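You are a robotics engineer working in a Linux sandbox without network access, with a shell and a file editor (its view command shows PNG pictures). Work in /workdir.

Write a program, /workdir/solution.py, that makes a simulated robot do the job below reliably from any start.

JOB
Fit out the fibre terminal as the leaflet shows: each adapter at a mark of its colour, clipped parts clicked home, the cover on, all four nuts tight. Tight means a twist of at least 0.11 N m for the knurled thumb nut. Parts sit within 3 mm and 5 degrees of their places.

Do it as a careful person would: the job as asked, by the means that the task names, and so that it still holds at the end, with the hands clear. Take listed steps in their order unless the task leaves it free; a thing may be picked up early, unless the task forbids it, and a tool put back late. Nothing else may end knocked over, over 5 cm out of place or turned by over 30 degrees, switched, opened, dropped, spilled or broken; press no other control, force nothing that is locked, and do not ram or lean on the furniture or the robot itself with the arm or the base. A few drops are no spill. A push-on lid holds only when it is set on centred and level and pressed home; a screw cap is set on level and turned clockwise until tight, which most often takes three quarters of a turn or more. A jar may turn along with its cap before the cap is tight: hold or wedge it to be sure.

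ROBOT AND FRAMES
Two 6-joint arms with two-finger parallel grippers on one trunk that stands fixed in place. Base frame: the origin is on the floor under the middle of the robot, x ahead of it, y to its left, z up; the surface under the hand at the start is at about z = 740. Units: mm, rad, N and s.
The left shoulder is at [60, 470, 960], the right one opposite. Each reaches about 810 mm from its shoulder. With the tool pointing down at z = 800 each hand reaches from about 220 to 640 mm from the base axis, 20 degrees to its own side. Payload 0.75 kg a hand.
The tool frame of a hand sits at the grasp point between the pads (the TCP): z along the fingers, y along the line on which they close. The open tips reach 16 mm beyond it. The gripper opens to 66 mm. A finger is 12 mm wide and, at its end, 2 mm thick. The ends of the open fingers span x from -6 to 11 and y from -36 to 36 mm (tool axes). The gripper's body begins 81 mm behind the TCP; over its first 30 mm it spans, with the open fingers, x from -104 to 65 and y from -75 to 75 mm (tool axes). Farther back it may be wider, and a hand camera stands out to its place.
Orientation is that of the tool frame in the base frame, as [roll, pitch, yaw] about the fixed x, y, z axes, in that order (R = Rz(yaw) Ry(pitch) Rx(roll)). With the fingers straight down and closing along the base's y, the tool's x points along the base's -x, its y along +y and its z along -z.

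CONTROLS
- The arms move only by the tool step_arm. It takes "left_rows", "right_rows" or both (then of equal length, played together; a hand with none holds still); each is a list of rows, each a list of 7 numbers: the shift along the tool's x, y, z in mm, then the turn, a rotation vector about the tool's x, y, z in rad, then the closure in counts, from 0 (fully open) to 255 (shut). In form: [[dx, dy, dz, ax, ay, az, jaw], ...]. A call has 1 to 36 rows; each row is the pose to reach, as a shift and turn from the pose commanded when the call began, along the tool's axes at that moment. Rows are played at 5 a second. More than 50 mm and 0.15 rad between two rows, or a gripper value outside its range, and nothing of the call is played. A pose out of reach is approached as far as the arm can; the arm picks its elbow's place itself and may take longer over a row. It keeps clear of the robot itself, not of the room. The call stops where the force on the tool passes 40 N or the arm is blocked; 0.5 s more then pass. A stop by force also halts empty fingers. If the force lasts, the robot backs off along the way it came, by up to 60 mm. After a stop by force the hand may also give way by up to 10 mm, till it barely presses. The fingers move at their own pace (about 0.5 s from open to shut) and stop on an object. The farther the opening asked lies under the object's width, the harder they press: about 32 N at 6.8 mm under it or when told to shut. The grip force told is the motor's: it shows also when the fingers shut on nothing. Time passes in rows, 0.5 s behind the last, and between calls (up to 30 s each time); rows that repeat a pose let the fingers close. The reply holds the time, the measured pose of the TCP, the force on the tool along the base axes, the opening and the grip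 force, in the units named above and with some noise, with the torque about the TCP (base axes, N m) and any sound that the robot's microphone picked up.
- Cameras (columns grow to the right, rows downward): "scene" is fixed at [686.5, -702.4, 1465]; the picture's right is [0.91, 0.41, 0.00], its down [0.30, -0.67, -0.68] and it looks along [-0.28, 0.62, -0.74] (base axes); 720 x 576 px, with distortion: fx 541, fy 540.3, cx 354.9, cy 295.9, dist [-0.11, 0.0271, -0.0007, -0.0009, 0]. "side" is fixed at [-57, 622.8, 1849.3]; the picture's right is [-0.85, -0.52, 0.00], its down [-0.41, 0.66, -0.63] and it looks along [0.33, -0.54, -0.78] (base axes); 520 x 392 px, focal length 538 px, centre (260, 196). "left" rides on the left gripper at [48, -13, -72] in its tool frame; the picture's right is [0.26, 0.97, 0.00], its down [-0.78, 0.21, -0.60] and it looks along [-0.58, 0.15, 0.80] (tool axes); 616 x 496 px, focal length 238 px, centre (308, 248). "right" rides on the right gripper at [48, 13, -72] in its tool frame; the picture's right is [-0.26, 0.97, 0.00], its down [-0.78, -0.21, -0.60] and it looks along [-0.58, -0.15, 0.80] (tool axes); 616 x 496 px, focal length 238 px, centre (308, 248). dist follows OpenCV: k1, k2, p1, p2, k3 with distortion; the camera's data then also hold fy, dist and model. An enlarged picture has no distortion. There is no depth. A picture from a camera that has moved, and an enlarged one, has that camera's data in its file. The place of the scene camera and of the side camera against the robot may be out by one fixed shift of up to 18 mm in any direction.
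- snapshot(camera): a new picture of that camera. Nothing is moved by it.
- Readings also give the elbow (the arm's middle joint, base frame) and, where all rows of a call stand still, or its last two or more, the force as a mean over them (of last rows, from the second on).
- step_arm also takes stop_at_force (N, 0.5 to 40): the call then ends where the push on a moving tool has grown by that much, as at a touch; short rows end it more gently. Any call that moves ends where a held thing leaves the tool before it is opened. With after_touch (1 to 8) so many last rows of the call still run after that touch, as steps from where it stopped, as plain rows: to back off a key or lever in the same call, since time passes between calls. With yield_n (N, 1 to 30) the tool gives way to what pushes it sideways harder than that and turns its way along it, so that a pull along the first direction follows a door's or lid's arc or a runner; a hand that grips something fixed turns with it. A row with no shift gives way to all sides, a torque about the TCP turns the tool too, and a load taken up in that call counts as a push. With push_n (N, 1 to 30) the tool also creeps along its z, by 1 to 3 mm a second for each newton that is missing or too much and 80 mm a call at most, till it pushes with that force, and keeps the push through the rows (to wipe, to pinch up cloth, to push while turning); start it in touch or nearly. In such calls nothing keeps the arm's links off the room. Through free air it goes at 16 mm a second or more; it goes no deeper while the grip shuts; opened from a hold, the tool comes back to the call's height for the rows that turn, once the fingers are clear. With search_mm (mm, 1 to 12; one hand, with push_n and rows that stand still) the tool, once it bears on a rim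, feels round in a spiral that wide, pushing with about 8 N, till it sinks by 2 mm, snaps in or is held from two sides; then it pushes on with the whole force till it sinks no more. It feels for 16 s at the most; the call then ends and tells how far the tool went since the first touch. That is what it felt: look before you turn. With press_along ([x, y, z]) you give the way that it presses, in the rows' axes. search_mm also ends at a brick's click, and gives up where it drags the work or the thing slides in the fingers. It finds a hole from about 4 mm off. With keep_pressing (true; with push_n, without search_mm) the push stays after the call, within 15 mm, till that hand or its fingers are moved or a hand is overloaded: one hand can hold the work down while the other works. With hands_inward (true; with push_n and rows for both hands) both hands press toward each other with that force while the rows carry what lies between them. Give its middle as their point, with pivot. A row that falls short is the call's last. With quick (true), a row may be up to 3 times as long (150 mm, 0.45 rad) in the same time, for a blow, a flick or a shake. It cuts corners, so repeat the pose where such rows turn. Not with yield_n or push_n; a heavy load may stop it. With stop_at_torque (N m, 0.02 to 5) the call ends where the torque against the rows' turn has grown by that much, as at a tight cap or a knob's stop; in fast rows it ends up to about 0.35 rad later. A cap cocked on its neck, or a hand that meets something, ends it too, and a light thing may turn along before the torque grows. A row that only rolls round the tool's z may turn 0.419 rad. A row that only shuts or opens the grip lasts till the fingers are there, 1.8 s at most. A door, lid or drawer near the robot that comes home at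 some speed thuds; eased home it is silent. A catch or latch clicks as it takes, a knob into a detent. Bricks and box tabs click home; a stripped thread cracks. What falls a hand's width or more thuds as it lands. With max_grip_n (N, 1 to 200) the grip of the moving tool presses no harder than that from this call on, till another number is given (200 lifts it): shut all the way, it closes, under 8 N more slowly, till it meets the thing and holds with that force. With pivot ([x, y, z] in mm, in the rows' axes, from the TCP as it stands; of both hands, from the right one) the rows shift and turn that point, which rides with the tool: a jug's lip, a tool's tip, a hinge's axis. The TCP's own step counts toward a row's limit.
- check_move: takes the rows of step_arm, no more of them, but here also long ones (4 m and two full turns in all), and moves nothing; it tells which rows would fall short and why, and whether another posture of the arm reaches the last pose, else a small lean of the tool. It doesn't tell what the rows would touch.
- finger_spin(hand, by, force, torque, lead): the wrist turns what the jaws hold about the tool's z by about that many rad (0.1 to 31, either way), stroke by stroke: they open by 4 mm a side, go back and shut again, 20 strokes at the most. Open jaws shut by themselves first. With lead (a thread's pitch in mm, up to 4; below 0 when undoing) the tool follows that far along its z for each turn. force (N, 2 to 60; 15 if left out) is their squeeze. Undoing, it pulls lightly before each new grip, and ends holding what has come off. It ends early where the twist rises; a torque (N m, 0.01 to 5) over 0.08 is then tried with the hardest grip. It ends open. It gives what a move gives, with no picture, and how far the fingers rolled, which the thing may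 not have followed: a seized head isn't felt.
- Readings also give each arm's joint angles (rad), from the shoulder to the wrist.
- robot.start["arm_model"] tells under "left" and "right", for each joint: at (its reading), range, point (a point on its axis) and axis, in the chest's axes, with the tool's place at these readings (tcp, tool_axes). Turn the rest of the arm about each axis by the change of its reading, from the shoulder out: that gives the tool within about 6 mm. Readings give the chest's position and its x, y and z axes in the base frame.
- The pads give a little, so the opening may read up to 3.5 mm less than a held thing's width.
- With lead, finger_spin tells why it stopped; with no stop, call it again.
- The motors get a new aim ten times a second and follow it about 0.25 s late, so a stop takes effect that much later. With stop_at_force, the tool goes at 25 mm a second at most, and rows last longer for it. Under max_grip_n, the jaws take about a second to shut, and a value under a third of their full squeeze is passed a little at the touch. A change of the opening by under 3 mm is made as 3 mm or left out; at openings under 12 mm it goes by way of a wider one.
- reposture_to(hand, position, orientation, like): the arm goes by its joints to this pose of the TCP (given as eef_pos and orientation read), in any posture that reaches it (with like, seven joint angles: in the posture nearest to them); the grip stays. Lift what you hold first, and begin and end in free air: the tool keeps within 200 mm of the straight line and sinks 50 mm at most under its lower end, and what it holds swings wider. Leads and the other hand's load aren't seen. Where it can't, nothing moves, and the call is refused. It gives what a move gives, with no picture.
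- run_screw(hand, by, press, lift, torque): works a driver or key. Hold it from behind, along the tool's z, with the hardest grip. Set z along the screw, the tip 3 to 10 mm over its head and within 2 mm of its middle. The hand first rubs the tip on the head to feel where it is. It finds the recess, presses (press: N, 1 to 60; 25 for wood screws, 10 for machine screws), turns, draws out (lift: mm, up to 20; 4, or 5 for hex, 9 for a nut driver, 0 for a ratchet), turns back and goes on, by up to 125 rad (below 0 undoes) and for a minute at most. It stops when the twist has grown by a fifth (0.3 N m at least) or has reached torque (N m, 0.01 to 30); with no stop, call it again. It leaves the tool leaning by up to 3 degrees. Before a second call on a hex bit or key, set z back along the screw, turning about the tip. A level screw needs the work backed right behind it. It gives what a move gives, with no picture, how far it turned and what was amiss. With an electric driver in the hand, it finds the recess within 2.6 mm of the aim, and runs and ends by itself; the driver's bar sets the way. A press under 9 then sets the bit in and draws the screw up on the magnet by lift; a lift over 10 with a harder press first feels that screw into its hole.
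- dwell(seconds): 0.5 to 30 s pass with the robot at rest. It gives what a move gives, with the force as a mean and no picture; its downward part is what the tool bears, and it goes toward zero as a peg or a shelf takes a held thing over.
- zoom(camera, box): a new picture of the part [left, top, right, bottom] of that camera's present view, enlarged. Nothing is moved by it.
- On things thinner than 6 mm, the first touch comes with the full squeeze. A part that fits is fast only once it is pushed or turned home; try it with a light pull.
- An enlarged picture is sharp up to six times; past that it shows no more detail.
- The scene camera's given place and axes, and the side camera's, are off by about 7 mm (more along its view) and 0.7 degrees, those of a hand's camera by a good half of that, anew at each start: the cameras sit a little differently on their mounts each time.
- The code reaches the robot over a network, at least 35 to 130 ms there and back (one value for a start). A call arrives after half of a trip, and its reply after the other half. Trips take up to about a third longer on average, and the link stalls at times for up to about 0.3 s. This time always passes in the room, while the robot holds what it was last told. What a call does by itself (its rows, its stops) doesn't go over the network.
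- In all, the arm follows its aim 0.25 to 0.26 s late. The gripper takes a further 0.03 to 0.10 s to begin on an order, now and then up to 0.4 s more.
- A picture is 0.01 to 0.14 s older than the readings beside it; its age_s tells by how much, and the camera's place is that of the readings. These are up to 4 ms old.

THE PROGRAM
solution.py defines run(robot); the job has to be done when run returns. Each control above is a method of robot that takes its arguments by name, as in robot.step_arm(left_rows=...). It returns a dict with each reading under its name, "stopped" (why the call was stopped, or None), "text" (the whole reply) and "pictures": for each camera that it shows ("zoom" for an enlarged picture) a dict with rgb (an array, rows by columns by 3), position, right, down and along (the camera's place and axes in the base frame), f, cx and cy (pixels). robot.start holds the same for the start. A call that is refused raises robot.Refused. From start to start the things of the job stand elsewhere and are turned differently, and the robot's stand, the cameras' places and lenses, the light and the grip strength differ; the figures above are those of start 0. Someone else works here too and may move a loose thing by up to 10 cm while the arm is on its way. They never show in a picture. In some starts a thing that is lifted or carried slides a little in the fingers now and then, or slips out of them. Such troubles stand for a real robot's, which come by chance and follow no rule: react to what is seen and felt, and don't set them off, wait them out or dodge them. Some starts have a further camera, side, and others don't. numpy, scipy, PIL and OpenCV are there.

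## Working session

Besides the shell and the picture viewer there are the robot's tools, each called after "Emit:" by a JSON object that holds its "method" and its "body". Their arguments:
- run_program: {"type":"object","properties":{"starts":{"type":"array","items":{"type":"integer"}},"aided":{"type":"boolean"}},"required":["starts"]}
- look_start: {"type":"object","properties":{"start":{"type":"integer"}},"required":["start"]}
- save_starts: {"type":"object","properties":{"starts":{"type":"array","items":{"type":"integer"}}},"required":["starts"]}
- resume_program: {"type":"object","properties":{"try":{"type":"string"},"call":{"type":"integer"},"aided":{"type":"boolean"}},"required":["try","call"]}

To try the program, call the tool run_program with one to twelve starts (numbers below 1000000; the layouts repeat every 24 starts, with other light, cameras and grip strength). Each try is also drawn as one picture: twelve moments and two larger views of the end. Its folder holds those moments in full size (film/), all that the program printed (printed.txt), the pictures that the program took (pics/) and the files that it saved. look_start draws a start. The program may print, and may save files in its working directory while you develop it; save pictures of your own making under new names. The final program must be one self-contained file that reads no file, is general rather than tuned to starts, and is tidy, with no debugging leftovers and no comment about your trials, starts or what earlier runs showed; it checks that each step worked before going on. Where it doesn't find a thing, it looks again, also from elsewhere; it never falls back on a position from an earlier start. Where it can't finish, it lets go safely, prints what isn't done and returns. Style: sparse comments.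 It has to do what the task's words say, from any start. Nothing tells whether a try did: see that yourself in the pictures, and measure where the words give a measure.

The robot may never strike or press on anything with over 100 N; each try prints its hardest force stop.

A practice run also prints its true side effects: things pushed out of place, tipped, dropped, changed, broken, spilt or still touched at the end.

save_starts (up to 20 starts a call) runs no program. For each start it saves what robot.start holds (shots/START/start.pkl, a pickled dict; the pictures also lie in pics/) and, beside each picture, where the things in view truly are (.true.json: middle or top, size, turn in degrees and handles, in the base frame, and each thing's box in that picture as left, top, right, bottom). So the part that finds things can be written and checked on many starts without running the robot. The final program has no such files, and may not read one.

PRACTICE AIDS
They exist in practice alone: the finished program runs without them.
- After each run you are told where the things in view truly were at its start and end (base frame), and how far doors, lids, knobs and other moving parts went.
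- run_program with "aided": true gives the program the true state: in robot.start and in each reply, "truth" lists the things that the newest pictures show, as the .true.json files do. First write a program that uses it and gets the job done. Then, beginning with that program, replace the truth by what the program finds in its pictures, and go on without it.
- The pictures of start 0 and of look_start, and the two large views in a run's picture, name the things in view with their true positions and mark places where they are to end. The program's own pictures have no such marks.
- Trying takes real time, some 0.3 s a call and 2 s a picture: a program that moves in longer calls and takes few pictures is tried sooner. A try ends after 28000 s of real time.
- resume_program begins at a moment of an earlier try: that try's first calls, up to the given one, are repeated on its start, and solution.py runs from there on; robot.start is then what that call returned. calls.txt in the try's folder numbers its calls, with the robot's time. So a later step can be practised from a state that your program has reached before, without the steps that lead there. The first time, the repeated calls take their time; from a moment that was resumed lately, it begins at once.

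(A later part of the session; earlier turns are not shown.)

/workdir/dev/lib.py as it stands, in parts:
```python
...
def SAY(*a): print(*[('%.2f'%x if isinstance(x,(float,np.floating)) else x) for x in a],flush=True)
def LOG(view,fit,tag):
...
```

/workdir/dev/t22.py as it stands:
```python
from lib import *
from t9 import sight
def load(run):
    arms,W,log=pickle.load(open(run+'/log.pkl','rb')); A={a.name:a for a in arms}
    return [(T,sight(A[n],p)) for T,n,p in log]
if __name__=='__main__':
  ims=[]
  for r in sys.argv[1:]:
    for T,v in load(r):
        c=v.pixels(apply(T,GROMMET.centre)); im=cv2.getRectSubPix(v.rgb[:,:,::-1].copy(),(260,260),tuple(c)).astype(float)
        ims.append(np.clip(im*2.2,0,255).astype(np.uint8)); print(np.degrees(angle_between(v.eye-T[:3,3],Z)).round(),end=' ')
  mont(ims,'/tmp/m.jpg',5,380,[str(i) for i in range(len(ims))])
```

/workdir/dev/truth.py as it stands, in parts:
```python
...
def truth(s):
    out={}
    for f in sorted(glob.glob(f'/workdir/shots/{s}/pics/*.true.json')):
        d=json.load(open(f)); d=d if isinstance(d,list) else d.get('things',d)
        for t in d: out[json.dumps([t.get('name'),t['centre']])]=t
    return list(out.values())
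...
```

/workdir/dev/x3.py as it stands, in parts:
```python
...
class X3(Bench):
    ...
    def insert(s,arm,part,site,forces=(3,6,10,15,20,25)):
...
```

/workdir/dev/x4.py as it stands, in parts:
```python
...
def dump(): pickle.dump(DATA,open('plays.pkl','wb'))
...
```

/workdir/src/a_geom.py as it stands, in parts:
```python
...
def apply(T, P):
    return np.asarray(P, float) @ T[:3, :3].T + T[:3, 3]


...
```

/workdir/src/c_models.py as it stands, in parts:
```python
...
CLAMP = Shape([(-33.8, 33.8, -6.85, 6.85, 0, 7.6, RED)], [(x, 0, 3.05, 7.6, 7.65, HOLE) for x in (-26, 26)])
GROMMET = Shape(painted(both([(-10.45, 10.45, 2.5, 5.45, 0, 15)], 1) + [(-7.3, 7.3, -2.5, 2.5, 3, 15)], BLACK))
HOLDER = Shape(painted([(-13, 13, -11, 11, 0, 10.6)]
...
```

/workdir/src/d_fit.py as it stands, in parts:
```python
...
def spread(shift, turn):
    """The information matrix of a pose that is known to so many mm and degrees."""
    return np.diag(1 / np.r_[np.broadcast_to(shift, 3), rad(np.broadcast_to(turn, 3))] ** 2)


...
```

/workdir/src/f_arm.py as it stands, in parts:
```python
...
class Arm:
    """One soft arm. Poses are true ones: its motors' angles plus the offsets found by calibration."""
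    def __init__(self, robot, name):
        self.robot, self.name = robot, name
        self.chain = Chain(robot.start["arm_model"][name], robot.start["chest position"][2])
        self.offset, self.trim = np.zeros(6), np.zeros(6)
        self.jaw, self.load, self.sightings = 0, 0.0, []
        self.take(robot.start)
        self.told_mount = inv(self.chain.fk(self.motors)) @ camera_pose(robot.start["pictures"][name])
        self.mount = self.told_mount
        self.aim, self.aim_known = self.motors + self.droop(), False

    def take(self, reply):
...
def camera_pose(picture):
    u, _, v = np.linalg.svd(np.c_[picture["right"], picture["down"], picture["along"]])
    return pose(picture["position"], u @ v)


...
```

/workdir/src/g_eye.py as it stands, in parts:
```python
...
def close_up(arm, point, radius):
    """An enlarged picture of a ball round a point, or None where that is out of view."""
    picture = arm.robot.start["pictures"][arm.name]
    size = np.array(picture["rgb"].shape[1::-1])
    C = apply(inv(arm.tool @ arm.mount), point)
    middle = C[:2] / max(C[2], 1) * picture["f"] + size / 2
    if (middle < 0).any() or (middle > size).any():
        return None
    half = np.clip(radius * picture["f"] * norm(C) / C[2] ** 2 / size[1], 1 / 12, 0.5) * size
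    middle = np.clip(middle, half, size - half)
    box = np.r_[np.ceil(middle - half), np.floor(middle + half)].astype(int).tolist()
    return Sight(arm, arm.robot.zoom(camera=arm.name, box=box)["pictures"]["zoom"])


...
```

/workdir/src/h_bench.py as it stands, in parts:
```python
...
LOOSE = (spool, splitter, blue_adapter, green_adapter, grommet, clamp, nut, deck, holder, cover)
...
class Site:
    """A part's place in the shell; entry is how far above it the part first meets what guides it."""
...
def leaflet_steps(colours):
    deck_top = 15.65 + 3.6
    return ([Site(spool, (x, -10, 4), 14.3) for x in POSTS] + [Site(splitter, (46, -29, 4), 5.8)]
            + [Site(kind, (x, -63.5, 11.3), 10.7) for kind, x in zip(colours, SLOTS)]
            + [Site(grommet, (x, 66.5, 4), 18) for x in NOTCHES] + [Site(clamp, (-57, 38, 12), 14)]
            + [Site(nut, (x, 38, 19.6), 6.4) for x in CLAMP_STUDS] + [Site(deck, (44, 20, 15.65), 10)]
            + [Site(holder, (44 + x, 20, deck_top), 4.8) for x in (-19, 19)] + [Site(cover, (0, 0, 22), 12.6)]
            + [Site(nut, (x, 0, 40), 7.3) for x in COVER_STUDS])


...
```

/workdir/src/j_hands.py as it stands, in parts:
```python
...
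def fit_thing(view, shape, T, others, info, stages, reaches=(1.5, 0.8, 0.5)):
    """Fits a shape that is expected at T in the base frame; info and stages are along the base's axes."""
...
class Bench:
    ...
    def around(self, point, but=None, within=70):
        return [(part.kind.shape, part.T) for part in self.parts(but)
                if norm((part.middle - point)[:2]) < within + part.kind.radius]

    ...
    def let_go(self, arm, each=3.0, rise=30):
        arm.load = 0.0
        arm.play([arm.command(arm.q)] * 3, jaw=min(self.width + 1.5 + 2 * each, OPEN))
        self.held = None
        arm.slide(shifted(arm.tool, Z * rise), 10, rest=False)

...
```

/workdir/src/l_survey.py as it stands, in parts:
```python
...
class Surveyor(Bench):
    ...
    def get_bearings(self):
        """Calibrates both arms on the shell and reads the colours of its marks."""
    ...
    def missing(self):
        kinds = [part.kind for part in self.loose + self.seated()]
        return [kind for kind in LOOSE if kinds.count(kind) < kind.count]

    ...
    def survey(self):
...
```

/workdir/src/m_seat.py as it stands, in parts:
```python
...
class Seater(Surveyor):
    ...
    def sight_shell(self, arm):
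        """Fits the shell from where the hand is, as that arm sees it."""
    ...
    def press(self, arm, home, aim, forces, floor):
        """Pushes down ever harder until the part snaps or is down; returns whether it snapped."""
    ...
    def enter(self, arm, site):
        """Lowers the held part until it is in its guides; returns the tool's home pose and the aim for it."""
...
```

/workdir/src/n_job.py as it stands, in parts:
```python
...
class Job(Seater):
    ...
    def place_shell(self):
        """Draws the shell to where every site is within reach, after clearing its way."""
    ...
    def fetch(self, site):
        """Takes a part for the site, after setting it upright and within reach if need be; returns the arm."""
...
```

```bash
cd /workdir && cat src/k_spot.py src/l_survey.py src/m_seat.py src/n_job.py dev/x4.py
```

```text
# ---------------------------------------------------------------- spotting things on the table

LEAFLET = Shape([(0, 300, -215, 215, -1, 0, WHITE)])
LEAFLET_SLOPE = turned(Y, -rad(60))


def fit_leaflet(view, W):
    """The pose of the middle of the leaflet's foot, somewhere behind the shell, and how well it fits."""
    best = flat(W[0, 3] + 230, W[1, 3], TABLE)
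    for reach, blur in ((1.0, 2.5), (0.15, 1.0)):
        edges = Edges(view, [(LEAFLET, LEAFLET_SLOPE)], inv(view.camera) @ best, floor=HERE)
        dx, dy, yaw = combos(*(np.linspace(-r, r, n) * reach for r, n in ((110, 45), (160, 33), (0.3, 25))))
        tried = best @ poses(np.c_[dx, dy, 0 * dx], about(2, yaw))
        score = scan(edges, inv(view.camera) @ tried, blur) if len(edges.P) > 20 else 0 * dx
        best = tried[score.argmax()]
    return best, score.max()


def patches(view, scale):
    """For each material, masks of the pixels that may show it; scale is in pixels per mm."""
    light = view.log.mean(2)
    tint = view.log - light[..., None]
    tint = tint - np.median(tint[norm(tint, axis=2) < np.percentile(norm(tint, axis=2), 60)], axis=0)
    hues = np.log(ALBEDO[list(HUES)] + 12)
    likeness = unit(tint) @ unit(hues - hues.mean(1, keepdims=True)).T
    vivid = norm(tint, axis=2) > 0.16
    found = {hue: [vivid & (likeness.argmax(2) == k) & (likeness.max(2) > 0.9)] for k, hue in enumerate(HUES)}
    square = lambda mm: np.ones((int(mm * scale) | 1,) * 2, np.uint8)
    dark = cv2.morphologyEx(light, cv2.MORPH_BLACKHAT, square(34)) * ~vivid
    broad = cv2.morphologyEx(light, cv2.MORPH_BLACKHAT, square(75)) * ~vivid
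    pale = cv2.morphologyEx(light, cv2.MORPH_TOPHAT, square(26)) * ~vivid
    busy = norm(np.concatenate(view.slope(1.0), 2), axis=2) > 0.16
    found.update({BLACK: [dark > 0.33, dark > 0.6], SLATE: [broad > 0.3, broad > 0.55], WHITE: [pale > 0.12],
                  STEEL: [pale > 0.1, (pale > 0.1) | (dark > 0.35) | (busy & ~vivid)]})
    close = lambda mask, mm: cv2.morphologyEx(mask.astype(np.uint8), cv2.MORPH_CLOSE, disc(int(mm * scale) + 1))
    return {key: [close(mask, {YELLOW: 6, STEEL: 3.5}.get(key, 3)) for mask in masks] for key, masks in found.items()}


def spot(view, kind, rests, masks, scale, open_ground, others):
    """Fits of a kind of part, lying in one of the given ways, to the patches of its material."""
    guesses, step = [], max(int(2.2 * scale), 1)
    for mask, R in product(masks, rests):
        rest, size = kind.resting(R, 0, 0), np.abs(R) @ (kind.shape.size if kind is not cover else (64, 16, 60))
        half, symmetric = size[:2].min() / 2, kind.round and abs(R[2, 2]) > 0.9
        depth = cv2.distanceTransform(mask, cv2.DIST_L2, 3)[::step, ::step] / scale
        count, labels = cv2.connectedComponents((depth > 0.55 * half).astype(np.uint8))
        for k in range(1, count):
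            seeds = view.ground(np.argwhere(labels == k)[:, ::-1] * step, TABLE + 0.55 * size[2])
            seeds = seeds[open_ground(seeds)]
            if (not len(seeds) or depth[labels == k].max() > 1.3 * half + 0.6 * size[2] + 3
                    or norm(np.ptp(seeds, axis=0)) < 0.5 * (size[:2].max() - 2 * half) - 3):
                continue
            seeds, best = seeds[::len(seeds) // 150 + 1] * [1, 1, 0], (0, None, None)
            for yaw in np.arange(1 if symmetric else 6 if kind.flips or abs(R[2, 2]) > 0.9 else 12) * PI / 6:
                T = flat(*seeds.mean(0), yaw) @ rest
                edges = Edges(view, [(kind.shape, HERE)], inv(view.camera) @ T, floor=inv(T) @ pose(Z * TABLE),
                              up=T[2, :3], pixels=6 + kind.radius / 8)
                yaws = yaw + np.linspace(-PI, PI, 1 if symmetric else 3 + int(kind.radius / 12), endpoint=False) / 12
                tried = (poses(seeds[:, None], about(2, yaws)[None]) @ rest).reshape(-1, 4, 4)
                score = scan(edges, inv(view.camera) @ tried, 1.3 * scale) if len(edges.P) > 10 else np.zeros(len(tried))
                best = max(best, (score.max(), tried[score.argmax()], mask), key=lambda guess: guess[0])
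            if best[0] > 0.27 and filled(view, kind, best[1], mask) > 0.5:
                guesses.append(best)
    fits = []
    for _, T, mask in sorted(guesses, key=lambda guess: -guess[0])[:2 * kind.count + 2]:
        if all(fit.support < 0.9 or norm(apply(T, kind.bulk.centre) - apply(fit.world, kind.bulk.centre)) > 4 for fit in fits):
            fit = fit_thing(view, kind.shape, T, others, ON_TABLE, [((1.2, 1.2, 0.3), (0.1, 0.1, 3), 0.004, 1.0)], (2, 1, 0.6))
            fit.support *= min(filled(view, kind, fit.world, mask) / 0.8, 1)
            fits.append(fit)
    return fits


def filled(view, kind, T, mask):
    """The share of a part's outline in the picture that the mask fills."""
    ring = cv2.convexHull(view.pixels(apply(T, np.vstack(solids(kind.shape)))).astype(np.float32))[:, 0]
    uv = np.stack(combos(*np.linspace(ring.min(0), ring.max(0), 24).T), -1)
    uv = uv[np.isfinite(cast_all([(kind.shape, T)], view.eye, view.rays(uv) @ view.camera[:3, :3].T)[0])]
    seen = np.round(uv[view.shows(uv)]).astype(int)
    return mask[seen[:, 1], seen[:, 0]].mean() if len(seen) > 0.6 * len(uv) else 0.0


def rests_of(kind, fallen):
    """The ways in which a part may lie: as laid out, or after a fall."""
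    usual = {grommet: ON_SIDE[:1], splitter: [np.eye(3), ON_SIDE[0]]}.get(kind, [np.eye(3)])
    if not fallen or kind is cover:
        return usual
    sides = [] if kind is deck else ON_SIDE[:1] + ([] if kind.round or kind.radius > 20 else [rot(Y * PI / 2)])
    return [np.eye(3)] + sides + ([] if kind.flips else [rot(X * PI)])


def overlap(a, b):
    """Whether the middle of either part lies within the other."""
    def within(point, part):
        off = np.abs((point - part.middle) * [1, 1, 0] @ part.T[:3, :3])
        return (off < part.kind.bulk.size / 2 + 2).all()
    return within(a.middle, b) or within(b.middle, a)


# ---------------------------------------------------------------- calibrating and surveying

class Surveyor(Bench):
    """Finds the shell, calibrates both arms on it, and then finds everything else."""

    def outlook(self, arms, point, distance, yaws=np.arange(12) * PI / 6, tilts=(0, 12, 24, 36, 48), towards=None):
        """The arm and tool pose that see a point most easily from that distance, or None."""
        relief, best = self.relief(), (np.inf, None)
        for arm in arms:
            out = heading(point - arm.chain.shoulder)
            ways = out + np.array([0, 0.7, -0.7, PI]) if towards is None else [towards]
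            yaw, tilt, way = combos(yaws, rad(tilts), ways)
            tools = np.array([viewpoint(arm, point, distance, leaning(*a)) for a in zip(yaw, tilt, way)])
            cost = strain(arm, tools) + (tilt / 0.45) ** 2 + 0.05 * norm(arm.chain.ik(tools) - arm.q, axis=1)
            cost[relief.clearance(tools, OPEN) < 12] = np.inf
            if cost.min() < best[0]:
                best = cost.min(), (arm, tools[cost.argmin()])
        return best[1]

    def find_shell(self, arms, view_at):
        """Looks over the bench until the shell shows; returns the arm, its view and the fit."""
        for dx, dy in ((0, 0), (0, 120), (0, -120), (90, 60), (-90, -60), (-90, 200), (90, -200)):
            found = self.outlook(arms, view_at + (dx, dy, 0), 340, yaws=(0, 0.5, -0.5))
            if found is None:
                continue
            self.travel(*found, jaw=OPEN)
            view = snapshot(found[0])
            things = [(SHELL, HERE)] + [(site.kind.shape, site.at) for site in self.sites if site.done]
            fits = [fit_shell(view, W, things, (2.5, 6)) for W in shell_candidates(view, TABLE)]
            SAY("first", [round(fit.support, 2) for fit in fits])
            fit = max(fits, key=lambda fit: fit.support, default=None)
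            if fit is not None and fit.support > 0.76:
                return found[0], view, fit
        raise Trouble("the shell is nowhere to be seen")

    def varied_poses(self, arm, count, rng):
        """Tool poses that see the shell from postures as different as possible, the nearest first."""
        tools = np.array([viewpoint(arm, self.W[:3, 3], rng.uniform(215, 330),
                                    leaning(rng.uniform(-PI, PI), rng.uniform(0, 0.6), rng.uniform(-PI, PI)))
                          for _ in range(2500)])
        tools = tools[(strain(arm, tools) < 2.5) & (self.relief().clearance(tools, OPEN) > 15)]
        q = arm.chain.ik(tools) * [2, 2, 1.5, 1, 1, 0.5]
        chosen = [norm(q - arm.q * [2, 2, 1.5, 1, 1, 0.5], axis=1).argmin()]
        while len(chosen) < count:
            chosen.append(norm(q[:, None] - q[chosen], axis=2).min(1).argmax())
        order = chosen[:1]
        while len(order) < len(set(chosen)):
            order.append(min(set(chosen) - set(order), key=lambda k: norm(q[k] - q[order[-1]])))
        return tools[order]

    def calibrate_arm(self, arm, rng):
        views = []
        for tool in self.varied_poses(arm, 8, rng):
            self.travel(arm, tool, jaw=OPEN)
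            view = snapshot(arm)
            fit = fit_shell(view, self.W)
            for W in shell_candidates(view, TABLE):
                if fit.support < 0.72 and W[:3, 0] @ self.W[:3, 0] > 0.9:
                    fit = fit_shell(view, W, widths=(2.5, 6))
            if fit.support > 0.72:
                views.append((view, fit))
                arm.sightings.append((view.motors, fit))
                fingers = fit_fingers(arm, view)
                if fingers.support > 0.9 and sum(motors is None for motors, _ in arm.sightings) < 3:
                    arm.sightings.append((None, fingers))
                self.shell.T, misses = calibrate(self.arms, self.W)
        SAY("cal", [round(f.support, 2) for v, f in views])
        return views

    def get_bearings(self):
        """Calibrates both arms on the shell and reads the colours of its marks."""
        rng = np.random.default_rng(0)
        self.shell.T = flat(420, -70, TABLE)
        self.set_ground(flat(560, 0), 2000, 75)
        for attempt in range(3):
            arm, view, fit = self.find_shell(self.arms[:1], self.W[:3, 3])
            for each in self.arms:
                each.sightings = [(view.motors, fit)] if each is arm else []
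            self.shell.T, _ = calibrate(self.arms, view.camera @ fit.T)
            self.set_ground(flat(self.W[0, 3] + 160, 0), 2000, 60)
            views = [self.calibrate_arm(arm, rng) for arm in self.arms]
            self.shell.T, misses = calibrate(self.arms, self.W)
            SAY("W", self.W[:3, 3], np.degrees(heading(self.W[:, 0])), "misses", misses.round(1).tolist())
            for arm in self.arms:
                SAY(arm.name, np.degrees(arm.offset), gap(arm.told_mount, arm.mount) * [1, 1, 1, 57, 57, 57])
            if min(map(len, views)) >= 5 and np.mean(misses < 7) > 0.8:
                return read_marks(views[0] + views[1])
        raise Trouble("the arms could not be calibrated on the shell")

    def set_ground(self, leaflet, width, unknown):
        """Charts the platform and the leaflet, with a margin of height for things not yet found."""
        x, y = np.meshgrid(*(np.arange(n) + c for n, c in zip(MAP_SIZE[::-1], MAP_CORNER)), indexing="ij")
        local = apply(inv(leaflet), np.stack([x, y, 0 * x], -1))
        slope = np.clip(1.75 * (local[..., 0] + 8), 0, 280) * (np.abs(local[..., 1]) < width / 2)
        self.ground[:] = TABLE + np.maximum(slope, unknown)
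        self.ground[:PLATFORM_X] = PLATFORM_TOP + unknown / 3

    def find_leaflet(self):
        for dy in (0, 90, -90):
            found = self.outlook(self.arms, self.W[:3, 3] + (220, dy, 0), 400, yaws=(0,))
            if found is not None:
                self.travel(*found, jaw=OPEN)
                leaflet, score = fit_leaflet(snapshot(found[0]), self.W)
                SAY("leaflet", leaflet[:2, 3], np.degrees(heading(leaflet[:, 0])), score)
                if score > 0.4:
                    return leaflet, 470
        return flat(self.W[0, 3] + 190, self.W[1, 3]), 2000

    def look_for(self, kinds, point, fallen=False, distance=400):
        """Parts of these kinds that show round a point and are not known yet, each with its support."""
        found = self.outlook(self.arms, point, distance, yaws=(0, 0.3, -0.3))
        found = found or self.outlook(self.arms, point, distance - 70)
        if found is None:
            return []
        self.travel(*found, jaw=OPEN)
        view = close_up(found[0], point, 0.34 * distance)
        scale = view.f / norm(point - view.eye)
        masks, known = patches(view, scale), self.relief().fine

        def open_ground(P):
            sight = P[:, None] + (view.eye - P)[:, None] * np.linspace(0, 0.6, 12)[:, None]
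            hidden = (look_up(known, sight) > np.maximum(sight[..., 2], self.ground.min()) + 1).any(1)
            return ~hidden & (P[:, 0] < 780) & (np.abs(P[:, 1]) < 620)

        others = self.around(point, within=200)
        fits = [(kind, fit) for kind in kinds
                for fit in spot(view, kind, rests_of(kind, fallen), masks[kind.shape.material[0]], scale, open_ground, others)]
        return [(fit.support, Part(kind, levelled(kind, fit.world))) for kind, fit in fits if fit.support > 0.62]

    def missing(self):
        kinds = [part.kind for part in self.loose + self.seated()]
        return [kind for kind in LOOSE if kinds.count(kind) < kind.count]

    def adopt(self, candidates, least):
        for support, part in sorted(candidates, key=lambda c: -c[0]):
            if support > least and part.kind in self.missing() and not any(overlap(part, other) for other in self.loose):
                self.loose.append(part)
                SAY("found", part.kind.name, support, part.middle, part.T[2, :3])

    def tiles(self, shift):
        """Points to look at that cover the bench, in a winding order."""
        xs, ys = np.array([280, 450, 620]) + 85 * shift, np.arange(-300, 301 + 100 * shift, 200) - 100 * shift
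        return [np.array([min(x, 660), self.centre_y + y, TABLE]) for k, y in enumerate(ys) for x in xs[::(-1) ** k]]

    def survey(self):
        self.centre_y, leaflet = self.W[1, 3], self.find_leaflet()
        self.set_ground(*leaflet, 45)
        candidates = sum((self.look_for(LOOSE, point) for point in self.tiles(0)), [])
        self.adopt(candidates, 0.75)
        for point in self.tiles(-0.6) + self.tiles(1):
            if self.missing():
                candidates += self.look_for(self.missing(), point, distance=360)
                self.adopt(candidates, 0.75)
        self.adopt(candidates, 0.62)
        self.set_ground(*leaflet, 0)
        middles = np.array([part.middle for part in self.loose + [self.shell]])
        cv2.fillConvexPoly(self.usable, cv2.convexHull(cells(middles).copy()), 1)
        self.usable = cv2.dilate(self.usable, disc(12))


def read_marks(sightings):
    """The kind of adapter that each slot's mark asks for."""
    marks, blueness = np.array([(x, MARK_Y, 4.05) for x in SLOTS]), [[] for _ in SLOTS]
    for view, fit in sightings:
        eye, uv = inv(fit.T)[:3, 3], view.project(apply(fit.T, marks))
        seen = view.shows(uv) & (SHELL.cast(eye, marks - eye)[2] == MARK)
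        for k, colour in enumerate(view.sample(uv[None])[0]):
            if seen[k]:
                blueness[k].append(colour[2] - colour[1])
    rank = np.argsort(np.argsort([-np.median(b or [0]) for b in blueness]))
    SAY("marks", [(len(b), round(float(np.median(b or [0])), 2)) for b in blueness])
    return [blue_adapter if r < blue_adapter.count else green_adapter for r in rank]


# ---------------------------------------------------------------- seating parts

class Seater(Surveyor):
    """Brings held parts into their sites."""

    def sight_shell(self, arm):
        """Fits the shell from where the hand is, as that arm sees it."""
        view = snapshot(arm)
        things = [(SHELL, HERE)] + [(site.kind.shape, site.at) for site in self.sites if site.done]
        others = [] if self.held is None else [(self.held.kind.shape, inv(self.W) @ view.tool @ self.grasp)]
        edges = lambda T: Edges(view, things, T, others, floor=HERE)
        start = inv(view.camera) @ self.W
        for stages in ([(1.5, 0.6, 0.005, 1.2)], [((9, 9, 1), (0.2, 0.2, 4), 0.003, 2.2), (2, 0.8, 0.005, 1.2)]):
            T = hunt(edges, start, SHELL.centre, stages, 500 if len(stages) == 1 else 3000)
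            fit = refine([edges(T)], T, start, spread((20, 20, 2), (0.5, 0.5, 8)), (2, 1, 0.6))
            if fit.support > 0.72:
                break
        LOG(view, fit, "shell")
        SAY("  shell %.2f" % fit.support, gap(self.W, view.camera @ fit.T) * [1, 1, 1, 57, 57, 57])
        if fit.support < 0.62:
            raise Lost(self.shell)
        self.shell.T = view.camera @ fit.T

    def sight_held(self, arm):
        """Fits the part in the fingers, first where it was and then farther off, in case it has slid."""
        kind = self.held.kind
        view = close_up(arm, apply(arm.tool @ self.grasp, kind.shape.centre), kind.radius + 6)
        T = view.tool @ self.grasp
        around = self.around(T[:3, 3])
        near = fit_thing(view, kind.shape, T, around, spread((1, 1, 0.25), (0.6, 0.6, 1.5)), ((0.6, 0.6, 0.001, 0.6),))
        far = fit_thing(view, kind.shape, T, around, spread(4, 8), ((2, 5, 0.005, 1.5), (0.7, 2, 0.004, 0.6)))
        fit = far if far.support > near.support + 0.07 else near
        LOG(view, fit, "held")
        SAY("  held %.2f %.2f" % (near.support, far.support), gap(T, near.world) * [1, 1, 1, 57, 57, 57], gap(T, far.world) * [1, 1, 1, 57, 57, 57])
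        self.grasp = inv(view.tool) @ fit.world
        return fit.support

    def home_tool(self, arm, site):
        """The tool pose at which the held part sits in its site."""
        options = site_tools(site, self.W)
        best = options[strain(arm, options).argmin()]
        R = (inv(self.W @ site.at) @ best @ self.grasp)[:3, :3]
        yaw = heading(R[:, 0]) if site.kind.round else round(heading(R[:, 0]) / PI) * PI
        return self.W @ site.at @ turned(Z, yaw) @ inv(self.grasp)

    def press(self, arm, home, aim, forces, floor):
        """Pushes down ever harder until the part snaps or is down; returns whether it snapped."""
        for force in forces:
            for _ in range(5):
                before = arm.tool[2, 3] - home[2, 3]
                q = arm.chain.ik(shifted(aim, Z * max(before - 2.5, floor)))
                way = np.clip((arm.chain.ik(shifted(aim, -Z * 6)) - arm.chain.ik(aim)) / 0.002, -1, 1)
                arm.play([arm.command(q, way) + arm.lead(-Z * force)] * 2)
                SAY("   F", force, gap(home, arm.tool)[:3] * [1, 1, -1], arm.force, arm.heard())
                if "snap" in arm.text:
                    return True
                if arm.tool[2, 3] - home[2, 3] > before - 0.8:
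                    break
        return False

    def enter(self, arm, site):
        """Lowers the held part until it is in its guides; returns the tool's home pose and the aim for it."""
        kind = site.kind
        self.travel(arm, shifted(self.home_tool(arm, site), Z * (site.entry + 10)))
        for attempt in range(5):
            self.check_hold(arm)
            self.sight_shell(arm)
            self.sight_held(arm)
            home = self.home_tool(arm, site)
            guided = apply(self.grasp, kind.guided)
            aim = arm.settle_over(shifted(home, Z * (site.entry + 3)), guided, 0.5, 6)
            aim = shifted(aim, -Z * (site.entry + 3))
            arm.glide([arm.chain.ik(shifted(aim, Z * (site.entry + h))) for h in (1, -1, -3, -4.5)], rest=False)
            SAY("  tap", gap(home, arm.tool)[:3] * [1, 1, -1], "entry", site.entry, arm.force, arm.heard())
            if arm.tool[2, 3] - home[2, 3] > site.entry - 2.5:
                self.press(arm, home, aim, (2,), -2)
            miss = norm((apply(arm.tool, guided) - apply(home, guided))[:, :2], axis=1).max()
            if arm.tool[2, 3] - home[2, 3] < site.entry - 2.5 or miss < 0.7:
                return home, aim
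            arm.slide(shifted(home, Z * (site.entry + 10)), 6)
        raise Trouble("the " + kind.name + " does not go in")


# ---------------------------------------------------------------- the job

class Job(Seater):
    def planner(self, part):
        return Planner(self.arms, lambda T: self.relief(part, [] if T is None else [Part(part.kind, T)]), part.kind)

    def shell_grip(self, goal):
        """An arm and grip with which the shell can be taken here and let go at the goal."""
        options = []
        for arm in self.arms:
            grips = carrying_grips(shell_kind, self.W).feasible(arm, self.relief())
            if len(grips):
                ends = goal @ inv(self.W) @ grips.tools
                cost = grips.cost + strain(arm, ends) + 9 * (np.abs(arm.chain.ik(ends) - arm.chain.ik(grips.tools))[:, 5] > 2.5)
                cost[Relief(self.ground, self.usable, []).clearance(ends, grips.opening) < 3] = np.inf
                options.append((cost.min(), arm, grips[cost.argmin()]))
        cost, arm, grip = min(options, key=lambda option: option[0], default=(np.inf, None, None))
        return (arm, grip) if cost < 6 else None

    def clearing(self, part, goal):
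        """The best move that takes a part out of the shell's way."""
        def in_the_way(spots):
            return swept_distance(spots, self.W, goal[None, :2, 3], yaws)[0] < 16 + part.kind.radius

        yaws = np.array([heading(self.W[:, 0]) + wrap(heading(goal[:, 0]) - heading(self.W[:, 0]))])
        around, without = self.relief(), self.relief(part, [Part(shell_kind, goal)])
        moves = [move for arm in self.arms
                 for move in carries(arm, part.kind, part.T, around, without, near_shoulders(self.arms, in_the_way))]
        return min(moves, key=lambda move: move.cost, default=None)

    def place_shell(self):
        """Draws the shell to where every site is within reach, after clearing its way."""
        sites = [site for site in self.sites if not site.done]
        for goal, blockers in shell_places(self.arms, self.W, sites, self.loose, self.usable)[:60]:
            if not all(fitters(self.arms, site, goal) for site in sites):
                continue
            if np.allclose(goal[:2], self.W[:2], atol=0.5):
                return
            found = self.shell_grip(goal)
            if found and all(self.clearing(part, goal) for part in blockers):
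                break
        else:
            raise Trouble("there is no place for the shell within reach")
        SAY("shell goal", goal[:2, 3], np.degrees(heading(goal[:, 0])), [part.kind.name for part in blockers])
        for part in blockers:
            move = self.clearing(part, goal)
            if move is None:
                raise Trouble("the shell's way cannot be cleared")
            self.carry(part, move)
        arm, grip = found
        self.pick(arm, self.shell, grip)
        start, turn = self.W, wrap(heading(goal[:, 0]) - heading(self.W[:, 0]))
        count = int(max(norm((goal - start)[:2, 3]) / 9, abs(turn) / 0.06)) + 2
        way = [shifted(start, (goal - start)[:3, 3] * s + Z * 3) @ turned(Z, turn * s) for s in np.linspace(0, 1, count)]
        arm.glide([arm.chain.ik(W @ inv(self.grasp)) for W in way + way[-1:] + [shifted(way[-1], -Z * 3.5)]])
        self.shell.T = levelled(shell_kind, arm.tool @ self.grasp)
        self.let_go(arm, rise=70)
        self.sight_shell(arm)

    def fetch(self, site):
        """Takes a part for the site, after setting it upright and within reach if need be; returns the arm."""
        takers = fitters(self.arms, site, self.W)
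        for _ in range(6):
            parts = sorted((part for part in self.loose if part.kind is site.kind),
                           key=lambda part: norm(part.middle - self.W[:3, 3]))
            routes = ((part, self.planner(part).route(part.T, takers, depth)) for depth in range(5) for part in parts)
            part, route = next((pair for pair in routes if pair[1] is not None), (None, None))
            if part is None:
                raise Trouble("no " + site.kind.name + " can be taken")
            if not route:
                arm, grip = self.planner(part).take(part.T, takers)
                self.pick(arm, part, grip)
                return arm
            SAY("carry", part.kind.name, len(route), np.degrees(route[0].grip.tilt), route[0].T[:2, 3])
            self.carry(part, route[0])
        raise Trouble("the " + site.kind.name + " could not be set upright within reach")
from lib import *
from t14 import KN,parts_of,ground_of
Arm.heard=lambda a:[l for l in a.text.split('\n') if not l.startswith(('left','right','time','chest'))]
DATA=[]
_play=Arm.play
def play(a,aims,jaw=None,**o):
    q0,aim0=a.motors.copy(),a.aim.copy(); r=_play(a,aims,jaw,**o)
    DATA.append(dict(arm=a.name,q0=q0,aim0=aim0,aims=np.array(aims),q1=a.motors.copy(),offset=a.offset,droop=a.droop(),force=a.force,ok=r,by=sys._getframe(2).f_code.co_name,load=a.load))
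    return r
Arm.play=play
def dump(): pickle.dump(DATA,open('plays.pkl','wb'))
class X4(Job):
    def verify(s,arm,site):
        s.sight_shell(arm); k=site.kind; T=s.W@site.at; v=close_up(arm,apply(T,k.shape.centre),k.radius+6)
        g=fit_thing(v,k.shape,T,s.around(T[:3,3]),spread((1,1,3),4),((.6,2,.012,.8),)); LOG(v,g,'seat'); SAY('  seat %.2f'%g.support,gap(T,g.world)*[1,1,1,57,57,57])
    def fetch0(s,site):
        takers=fitters(s.arms,site,s.W)
        for tries in range(8):
            cands=sorted([p for p in s.loose if p.kind is site.kind],key=lambda p:norm(p.middle-takers[0].chain.shoulder)); p=cands[0]
            pl=Planner(s.arms,lambda T:s.relief(p,[] if T is None else [Part(p.kind,T)]),p.kind)
            for d in range(4):
                r=pl.route(p.T,takers,d)
                if r is not None: break
            try:
                if r: SAY('carry',p.kind.name,len(r),np.degrees(r[0].grip.tilt),r[0].T[:2,3]); s.carry(p,r[0]); continue
                arm,grip=pl.take(p.T,takers); s.pick(arm,p,grip); return arm,p
            except Lost: raise
            except Trouble as e: SAY('trouble',e)
def setup(robot,s=3):
    from truth import truth
    b=X4(robot); L,R,W=pickle.load(open('/workdir/dev/cal10b.pkl','rb'))[s]
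    for a,c in zip(b.arms,(R,L)): a.offset,a.mount=c.offset,c.mount; a.aim_known=False
    parts=parts_of(truth(s),np.random.default_rng(0)); parts.sort(key=lambda p:p.kind is not shell_kind)
    b.ground,b.usable=ground_of(parts); b.shell.T=W; b.loose=parts[1:]
    b.sites=leaflet_steps([blue_adapter,blue_adapter,green_adapter,green_adapter,blue_adapter,green_adapter])
    return b
```

```bash
cd /workdir && ls runs | tail -12; ls dev; ls start0/pics; cat dev/truth.py; cat dev/x2.py | head -30; cat runs/020_start3/printed.txt | tail -40
```

```text
015_start3
016_start3
017_start1
017_start6
018_start1
018_start6
019_start1
019_start11
019_start6
019_start9
020_start3
020_start8
__pycache__
ba.py
ba_shell.py
ba_shell2.py
cad_shell.py
cal10.pkl
cal10b.pkl
calib0.py
dbg
jid.py
jid2.py
kin0.py
lib.py
maps.py
mont.py
plat.py
shell_ba.pkl
shell_ba2.pkl
t1.py
t10.py
t11.py
t12.py
t13.py
t14.py
t15.py
t16.py
t17.py
t18.py
t19.py
t2.py
t20.py
t21.py
t22.py
t23.py
t3.py
t4.py
t5.py
t6.py
t7.py
t8.py
t9.py
truth.py
x2.py
x3.py
x4.py
x_base.py
000_left.json
000_left.png
000_right.json
000_right.png
000_scene.json
000_scene.png
000_side.json
000_side.png
import json,glob,numpy as np
def truth(s):
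    out={}
    for f in sorted(glob.glob(f'/workdir/shots/{s}/pics/*.true.json')):
        d=json.load(open(f)); d=d if isinstance(d,list) else d.get('things',d)
        for t in d: out[json.dumps([t.get('name'),t['centre']])]=t
    return list(out.values())
if __name__=='__main__':
    for t in truth(1): print(t)
from lib import *
def hop(a,T,z=865):
    q1=a.chain.ik(T); S=a.tool
    up=lambda T: shifted(T,Z*max(0,z-T[2,3]))
    qa,qb=a.chain.ik(up(S)),a.chain.ik(up(T))
    n=int(np.abs(qb-qa).max()/0.1)+1
    ok=a.glide([qa]+[qa+(qb-qa)*k/n for k in range(1,n+1)]+[q1])
    if not ok: print('SHORT',a.text[:200]); a.anchor()
    return ok
def park(a):
    s=np.sign(a.chain.shoulder[1]); hop(a,pose((330,520*s,980),DOWN))
def pic(v): return dict(rgb=v.rgb,f=v.f,cx=v.c[0]+.5,cy=v.c[1]+.5,motors=v.motors,opening=v.opening)
def quick_calib(a,W,anchored,n,log=None,seed=0):
    rng=np.random.default_rng(seed); S=[]; k=0
    while len(S)<n and k<3000:
        k+=1
        R=leaning(rng.uniform(-PI,PI),rad(rng.uniform(0,32)),rng.uniform(-PI,PI))
        if len(S)<1: R=leaning(rng.uniform(-.5,.5),rad(rng.uniform(0,30)),heading(W[:3,3]-a.chain.shoulder))
        T=viewpoint(a,W[:3,3],rng.uniform(190,330) if S else 300,R)
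        if not within_reach(a.chain.ik(T)) or T[2,3]<850 or T[0,3]>520 or T[0,3]<270: continue
        hop(a,T); v=snapshot(a)
        Ws=[W] if S or anchored else shell_candidates(v,740)
        if not S and anchored: Ws=[c for c in shell_candidates(v,740) if c[:3,0]@W[:3,0]>0]+[W]
        f=max((fit_shell(v,c) for c in Ws),key=lambda f:f.support)
        if f.support>0.65:
            S.append((v.motors,f)); 
            if len(S)==1 and not anchored: W=v.camera@f.T; W=flat(*W[:2,3],740,heading(W[:,0]))
            W2,res=calibrate(a,S,W,anchored)
            if not anchored: W=W2
            if log is not None: log.append(dict(kind='shell',hand=a.name,pic=pic(v),T=f.T,info=f.info))
cal [0.9, 0.83, 0.91, 0.87, 0.8, 0.81, 0.87, 0.77]
cal [0.84, 0.89, 0.81, 0.85, 0.8, 0.88, 0.83, 0.79]
W [ 461.85 -175.43  739.11] -90.91 misses [1.3, 1.2, 0.7, 2.0, 1.0, 3.1, 0.9, 2.1, 2.3, 1.6, 1.8, 2.6, 1.4, 0.8, 1.8, 1.2, 0.6, 1.4, 2.1, 4.4, 3.0, 0.9, 2.3]
right [ 1.57  0.3  -0.14 -3.8  -0.77 -4.54] [ 1.37  1.35 -1.51  0.31 -0.13  0.05]
left [-0.54  0.21  0.06  1.93 -0.37 -1.02] [-0.41 -0.48 -0.4  -0.32 -0.16  0.07]
marks [(13, 0.34), (15, 0.36), (14, -0.43), (15, -0.44), (15, 0.39), (12, -0.44)]
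leaflet [ 702.75 -162.48] -3.29 0.63
found nut 0.99 [ 645.44 -243.86  746.88] [-0. -0.  1.]
found nut 0.98 [ 620.61 -186.86  746.88] [-0. -0.  1.]
found nut 0.98 [ 570.42 -279.72  746.88] [-0. -0.  1.]
found holder 0.98 [340.93 -86.67 747.35] [-0. -0.  1.]
found nut 0.97 [ 641.24 -116.32  746.88] [ 0. -0.  1.]
found blue adapter 0.97 [411.37  -2.78 745.  ] [-0. -0.  1.]
found cover 0.97 [ 486.99 -431.59  756.7 ] [0. 0. 1.]
found blue adapter 0.95 [ 278.11 -200.58  745.  ] [-0.  0.  1.]
found deck 0.94 [482.34  60.52 745.23] [-0. -0.  1.]
found blue adapter 0.93 [ 294.98 -267.67  745.  ] [-0.  0.  1.]
found grommet 0.93 [ 324.75 -354.82  745.45] [ 0.  1. -0.]
found grommet 0.91 [ 591.04 -124.9   745.45] [0. 1. 0.]
found green adapter 0.91 [ 344.65 -242.01  745.  ] [ 0. -0.  1.]
found clamp 0.90 [582.22  45.93 743.83] [ 0. -0.  1.]
found holder 0.89 [367.12  65.84 747.35] [ 0. -0.  1.]
found green adapter 0.87 [ 296.01 -134.56  745.  ] [-0.  0.  1.]
found green adapter 0.85 [ 314.11 -457.79  745.  ] [0. 0. 1.]
found spool 0.85 [385.39 132.31 748.42] [ 0. -0.  1.]
found spool 0.85 [304.73  98.28 748.42] [-0.  0.  1.]
found splitter 0.83 [327.05 -11.56 746.  ] [ 0.  1. -0.]
missing []
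no outlook
grommet [ 324.75 -354.82  745.45] -76.25 -1 [0.99, 0.99]
no outlook
grommet [ 591.04 -124.9   745.45] 147.73 -1 [0.92, 0.96]
shell goal [ 441.85 -225.43] -90.91 []
   dry [-1.87  2.41  1.78 -0.29  0.1  -0.13]
   dry [ 0.39 -1.84 -1.27  0.09 -0.12 -0.07]
   dry [ 1.12 -0.78 -0.09 -0.03  0.    0.01]
pick shell right miss [ 0.97 -1.29 -0.32] z -1.06 change [-0.26 -0.47  0.89]
  opening 11.60 12.00
  shell 0.88 [ 0.33 -0.71 -1.27 -0.14  0.12  0.04]
W [ 440.77 -224.65  738.73] -90.75 [1, 1, 1, 1, 1, 1, 1, 1, 1, 1, 1, 1, 1, 1, 1, 1, 1, 1, 1, 1]
```

View /workdir/start0/pics/000_scene.png

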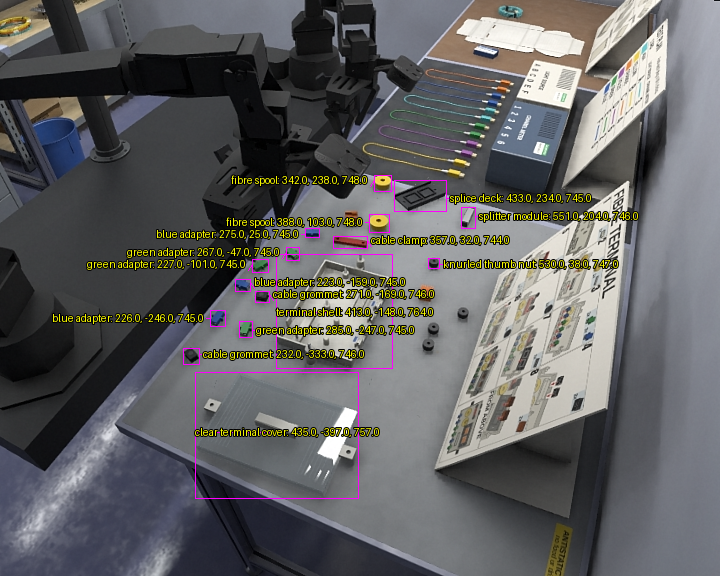

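```bash
cd /workdir/dev && python3 -c "
from truth import truth
for s in (3,8):
  for t in truth(s):
    if 'grommet' in t['name'] or 'splitter' in t['name'] or 'shell' in t['name']: print(s,t)
"; cat t23.py; ls ../shots
```

```text
3 {'name': 'terminal shell', 'centre': [461.0, -176.0, 764.0], 'size': [237.0, 136.0, 48.0], 'yaw': -91.0, 'tilt': 0, 'foot_top_z': [740.0, 788.0], 'box': [182, 164, 305, 273]}
3 {'name': 'cable grommet', 'centre': [591.0, -125.0, 746.0], 'size': [21.0, 11.0, 15.0], 'yaw': 147.0, 'tilt': 90, 'foot_top_z': [740.0, 751.0], 'box': [199, 269, 212, 281]}
3 {'name': 'cable grommet', 'centre': [324.0, -354.0, 746.0], 'size': [21.0, 11.0, 15.0], 'yaw': 104.0, 'tilt': 90, 'foot_top_z': [740.0, 751.0], 'box': [230, 126, 242, 138]}
3 {'name': 'splitter module', 'centre': [326.0, -12.0, 746.0], 'size': [56.0, 12.0, 15.0], 'yaw': -2.0, 'tilt': 90, 'foot_top_z': [740.0, 752.0], 'box': [340, 218, 367, 242]}
8 {'name': 'terminal shell', 'centre': [425.0, -151.0, 764.0], 'size': [237.0, 136.0, 48.0], 'yaw': -94.0, 'tilt': 0, 'foot_top_z': [740.0, 788.0], 'box': [237, 145, 342, 235]}
8 {'name': 'cable grommet', 'centre': [316.0, -258.0, 746.0], 'size': [21.0, 11.0, 15.0], 'yaw': -157.0, 'tilt': 90, 'foot_top_z': [740.0, 751.0], 'box': [353, 169, 365, 178]}
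8 {'name': 'cable grommet', 'centre': [214.0, -155.0, 746.0], 'size': [21.0, 11.0, 15.0], 'yaw': -102.0, 'tilt': 90, 'foot_top_z': [740.0, 751.0], 'box': [397, 208, 410, 222]}
8 {'name': 'splitter module', 'centre': [310.0, -29.0, 746.0], 'size': [56.0, 12.0, 15.0], 'yaw': 93.0, 'tilt': 90, 'foot_top_z': [740.0, 752.0], 'box': [328, 233, 343, 262]}
from t22 import *
ims=[]
def side_map(v,T):
    e=apply(inv(T),v.eye); z=15 if e[2]>7.5 else 0
    x,y=np.meshgrid(np.arange(-13,13,.06),np.arange(9,-8,-.06)); P=apply(T,np.stack([x,y,0*x+z],-1))
    im=cv2.remap(cv2.GaussianBlur(v.rgb,(0,0),1.2),v.pixels(P).astype(np.float32),None,cv2.INTER_LINEAR).mean(2)
    lo,hi=np.percentile(im[70:230,50:380],[1,99]); return cv2.cvtColor(np.clip((im-lo)/(hi-lo)*230+10,0,255).astype(np.uint8),cv2.COLOR_GRAY2BGR)
for r in sys.argv[1:]:
    for T,v in load(r):
        f=fit_thing(v,GROMMET,T,[],ON_TABLE,NEARBY); ims.append(side_map(v,f.world))
mont(ims,'/tmp/m.jpg',3,430,[str(i) for i in range(len(ims))])
log=pickle.load(open('/workdir/runs/011_start3/log.pkl','rb')); print([(i,d['kind']) for i,d in enumerate(log) if 'grom' in d['kind']])
sel=[d for d in log if 'grom' in d['kind']]
mont([(255*(d['pic']['rgb'][:,:,::-1]/255.)**0.5).astype(np.uint8) for d in sel],'/tmp/m2.jpg',4,400,[str(i) for i in range(len(sel))])
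0
1
10
11
12
13
14
15
16
17
18
19
2
3
4
5
6
7
8
9
```

```bash
cd /workdir && cp -r src bak/src_ctx5a && python3 - <<'E'
import re
def sub(f,a,b,n=1):
    s=open(f).read(); assert s.count(a)>=1,(f,a); open(f,'w').write(s.replace(a,b) if n==0 else s.replace(a,b,n))
sub('src/c_models.py','(-7.3, 7.3, -2.5, 2.5, 3, 15)','(-7.3, 7.3, -2.5, 2.5, 1.2, 15)')
sub('src/h_bench.py','Site(grommet, (x, 66.5, 4), 18)','Site(grommet, (x, 66.5, 7.1), 14.9)')
sub('src/f_arm.py','''        self.told_mount = inv(self.chain.fk(self.motors)) @ camera_pose(robot.start["pictures"][name])
''','''        picture = robot.start["pictures"][name]
        self.focal, self.frame = picture["f"], np.array(picture["rgb"].shape[1::-1])
        self.told_mount = inv(self.chain.fk(self.motors)) @ camera_pose(picture)
''')
sub('src/g_eye.py','''    picture = arm.robot.start["pictures"][arm.name]
    size = np.array(picture["rgb"].shape[1::-1])
    C = apply(inv(arm.tool @ arm.mount), point)
    middle = C[:2] / max(C[2], 1) * picture["f"] + size / 2
''','''    C, size = apply(inv(arm.tool @ arm.mount), point), arm.frame
    middle = C[:2] / max(C[2], 1) * arm.focal + size / 2
''')
sub('src/g_eye.py','radius * picture["f"] * norm(C)','radius * arm.focal * norm(C)')
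E
cat > dev/x5.py <<'E'
from lib import *
import traceback,copy,time
Arm.heard=lambda a:[l for l in a.text.split('\n') if not l.startswith(('left','right','time','chest'))]
class Proxy:
    def __init__(s,r,n=0): s._r=r; s.n=n; s.start=r.start; s.Refused=r.Refused; s.t=0
    def __getattr__(s,k):
        f=getattr(s._r,k)
        def g(**a):
            s.n+=1; r=f(**a); s.t=r.get('time_s',s.t)
            if r.get('stopped') or k in('finger_spin',) or 'heard' in r['text']:
                SAY('  [%d %s]'%(s.n,k),r.get('stopped'),[l for l in r['text'].split('\n') if not l.startswith(('left','right','time','chest'))])
            return r
        return g
def save(b,name):
    r=b.robot; b.robot=None
    for a in b.arms: a.robot=None; a.sightings=[]
    b.calls=r.n
    kinds={id(k):k.name for k in LOOSE+(shell_kind,)}
    class P(pickle.Pickler):
        def persistent_id(s,o): return kinds.get(id(o))
    g,u=b.ground,b.usable
    import gzip
    with gzip.open(name,'wb',compresslevel=1) as f: P(f).dump(b.__dict__)
    b.robot=r
    for a in b.arms: a.robot=r
def load(name,cls,robot=None):
    import gzip
    kinds={k.name:k for k in LOOSE+(shell_kind,)}
    class U(pickle.Unpickler):
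        def persistent_load(s,i): return kinds[i]
    b=cls.__new__(cls); b.__dict__.update(U(gzip.open(name,'rb')).load())
    if robot is not None:
        b.robot=Proxy(robot,b.calls)
        for a in b.arms: a.robot=b.robot; a.take(robot.start)
    return b
def pic(v): return dict(rgb=v.rgb,f=v.f,cx=v.c[0]+.5,cy=v.c[1]+.5,motors=v.motors,opening=v.opening)
E
cat > solution.py <<'E'
import sys; sys.path.insert(0,'/workdir/dev')
from x5 import *
class X(Job):
    def verify(s,arm,site):
        s.sight_shell(arm); k=site.kind; T=s.W@site.at; v=close_up(arm,apply(T,k.shape.centre),k.radius+6)
        g=fit_thing(v,k.shape,T,s.around(T[:3,3]),spread((1,1,3),4),((.6,2,.012,.8),)); LOG(v,g,'seat'); SAY('  seat %.2f'%g.support,gap(T,g.world)*[1,1,1,57,57,57])
    def install(s,site):
        arm=s.fetch(site); home,aim=s.enter(arm,site); part=s.held
        if site.kind is nut:
            s.press(arm,home,aim,(3,),-2)
            for k in range(4):
                r=s.robot.finger_spin(hand=arm.name,by=20,force=15,torque=0.15,lead=0.8); arm.take(r); arm.aim_known=False
                SAY('  spin',gap(home,arm.tool)*[1,1,-1,57,57,57],arm.opening)
                if r['stopped'] or 'tight' in r['text'] or 'rose' in r['text']: break
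        else:
            s.press(arm,home,aim,np.arange(4,site.kind.push+1,4),-4)
        s.let_go(arm); s.loose.remove(part); s.verify(arm,site); site.done=True
def run(robot):
    b=X(Proxy(robot))
    try:
        b.sites=leaflet_steps(b.get_bearings()); b.survey(); SAY('missing',[k.name for k in b.missing()])
        b.place_shell()
        for k,site in enumerate(b.sites):
            save(b,'s%02d.pkl'%k); SAY('=== site',k,site.kind.name,'call',b.robot.n,'t',b.robot.t)
            for i in range(4):
                try: b.install(site); break
                except Lost: raise
                except Trouble as e:
                    SAY('trouble',e)
                    if b.held: raise
    except Exception: traceback.print_exc(file=sys.stdout)
    print('\n'*40)
E
```

```text
(no output)
```

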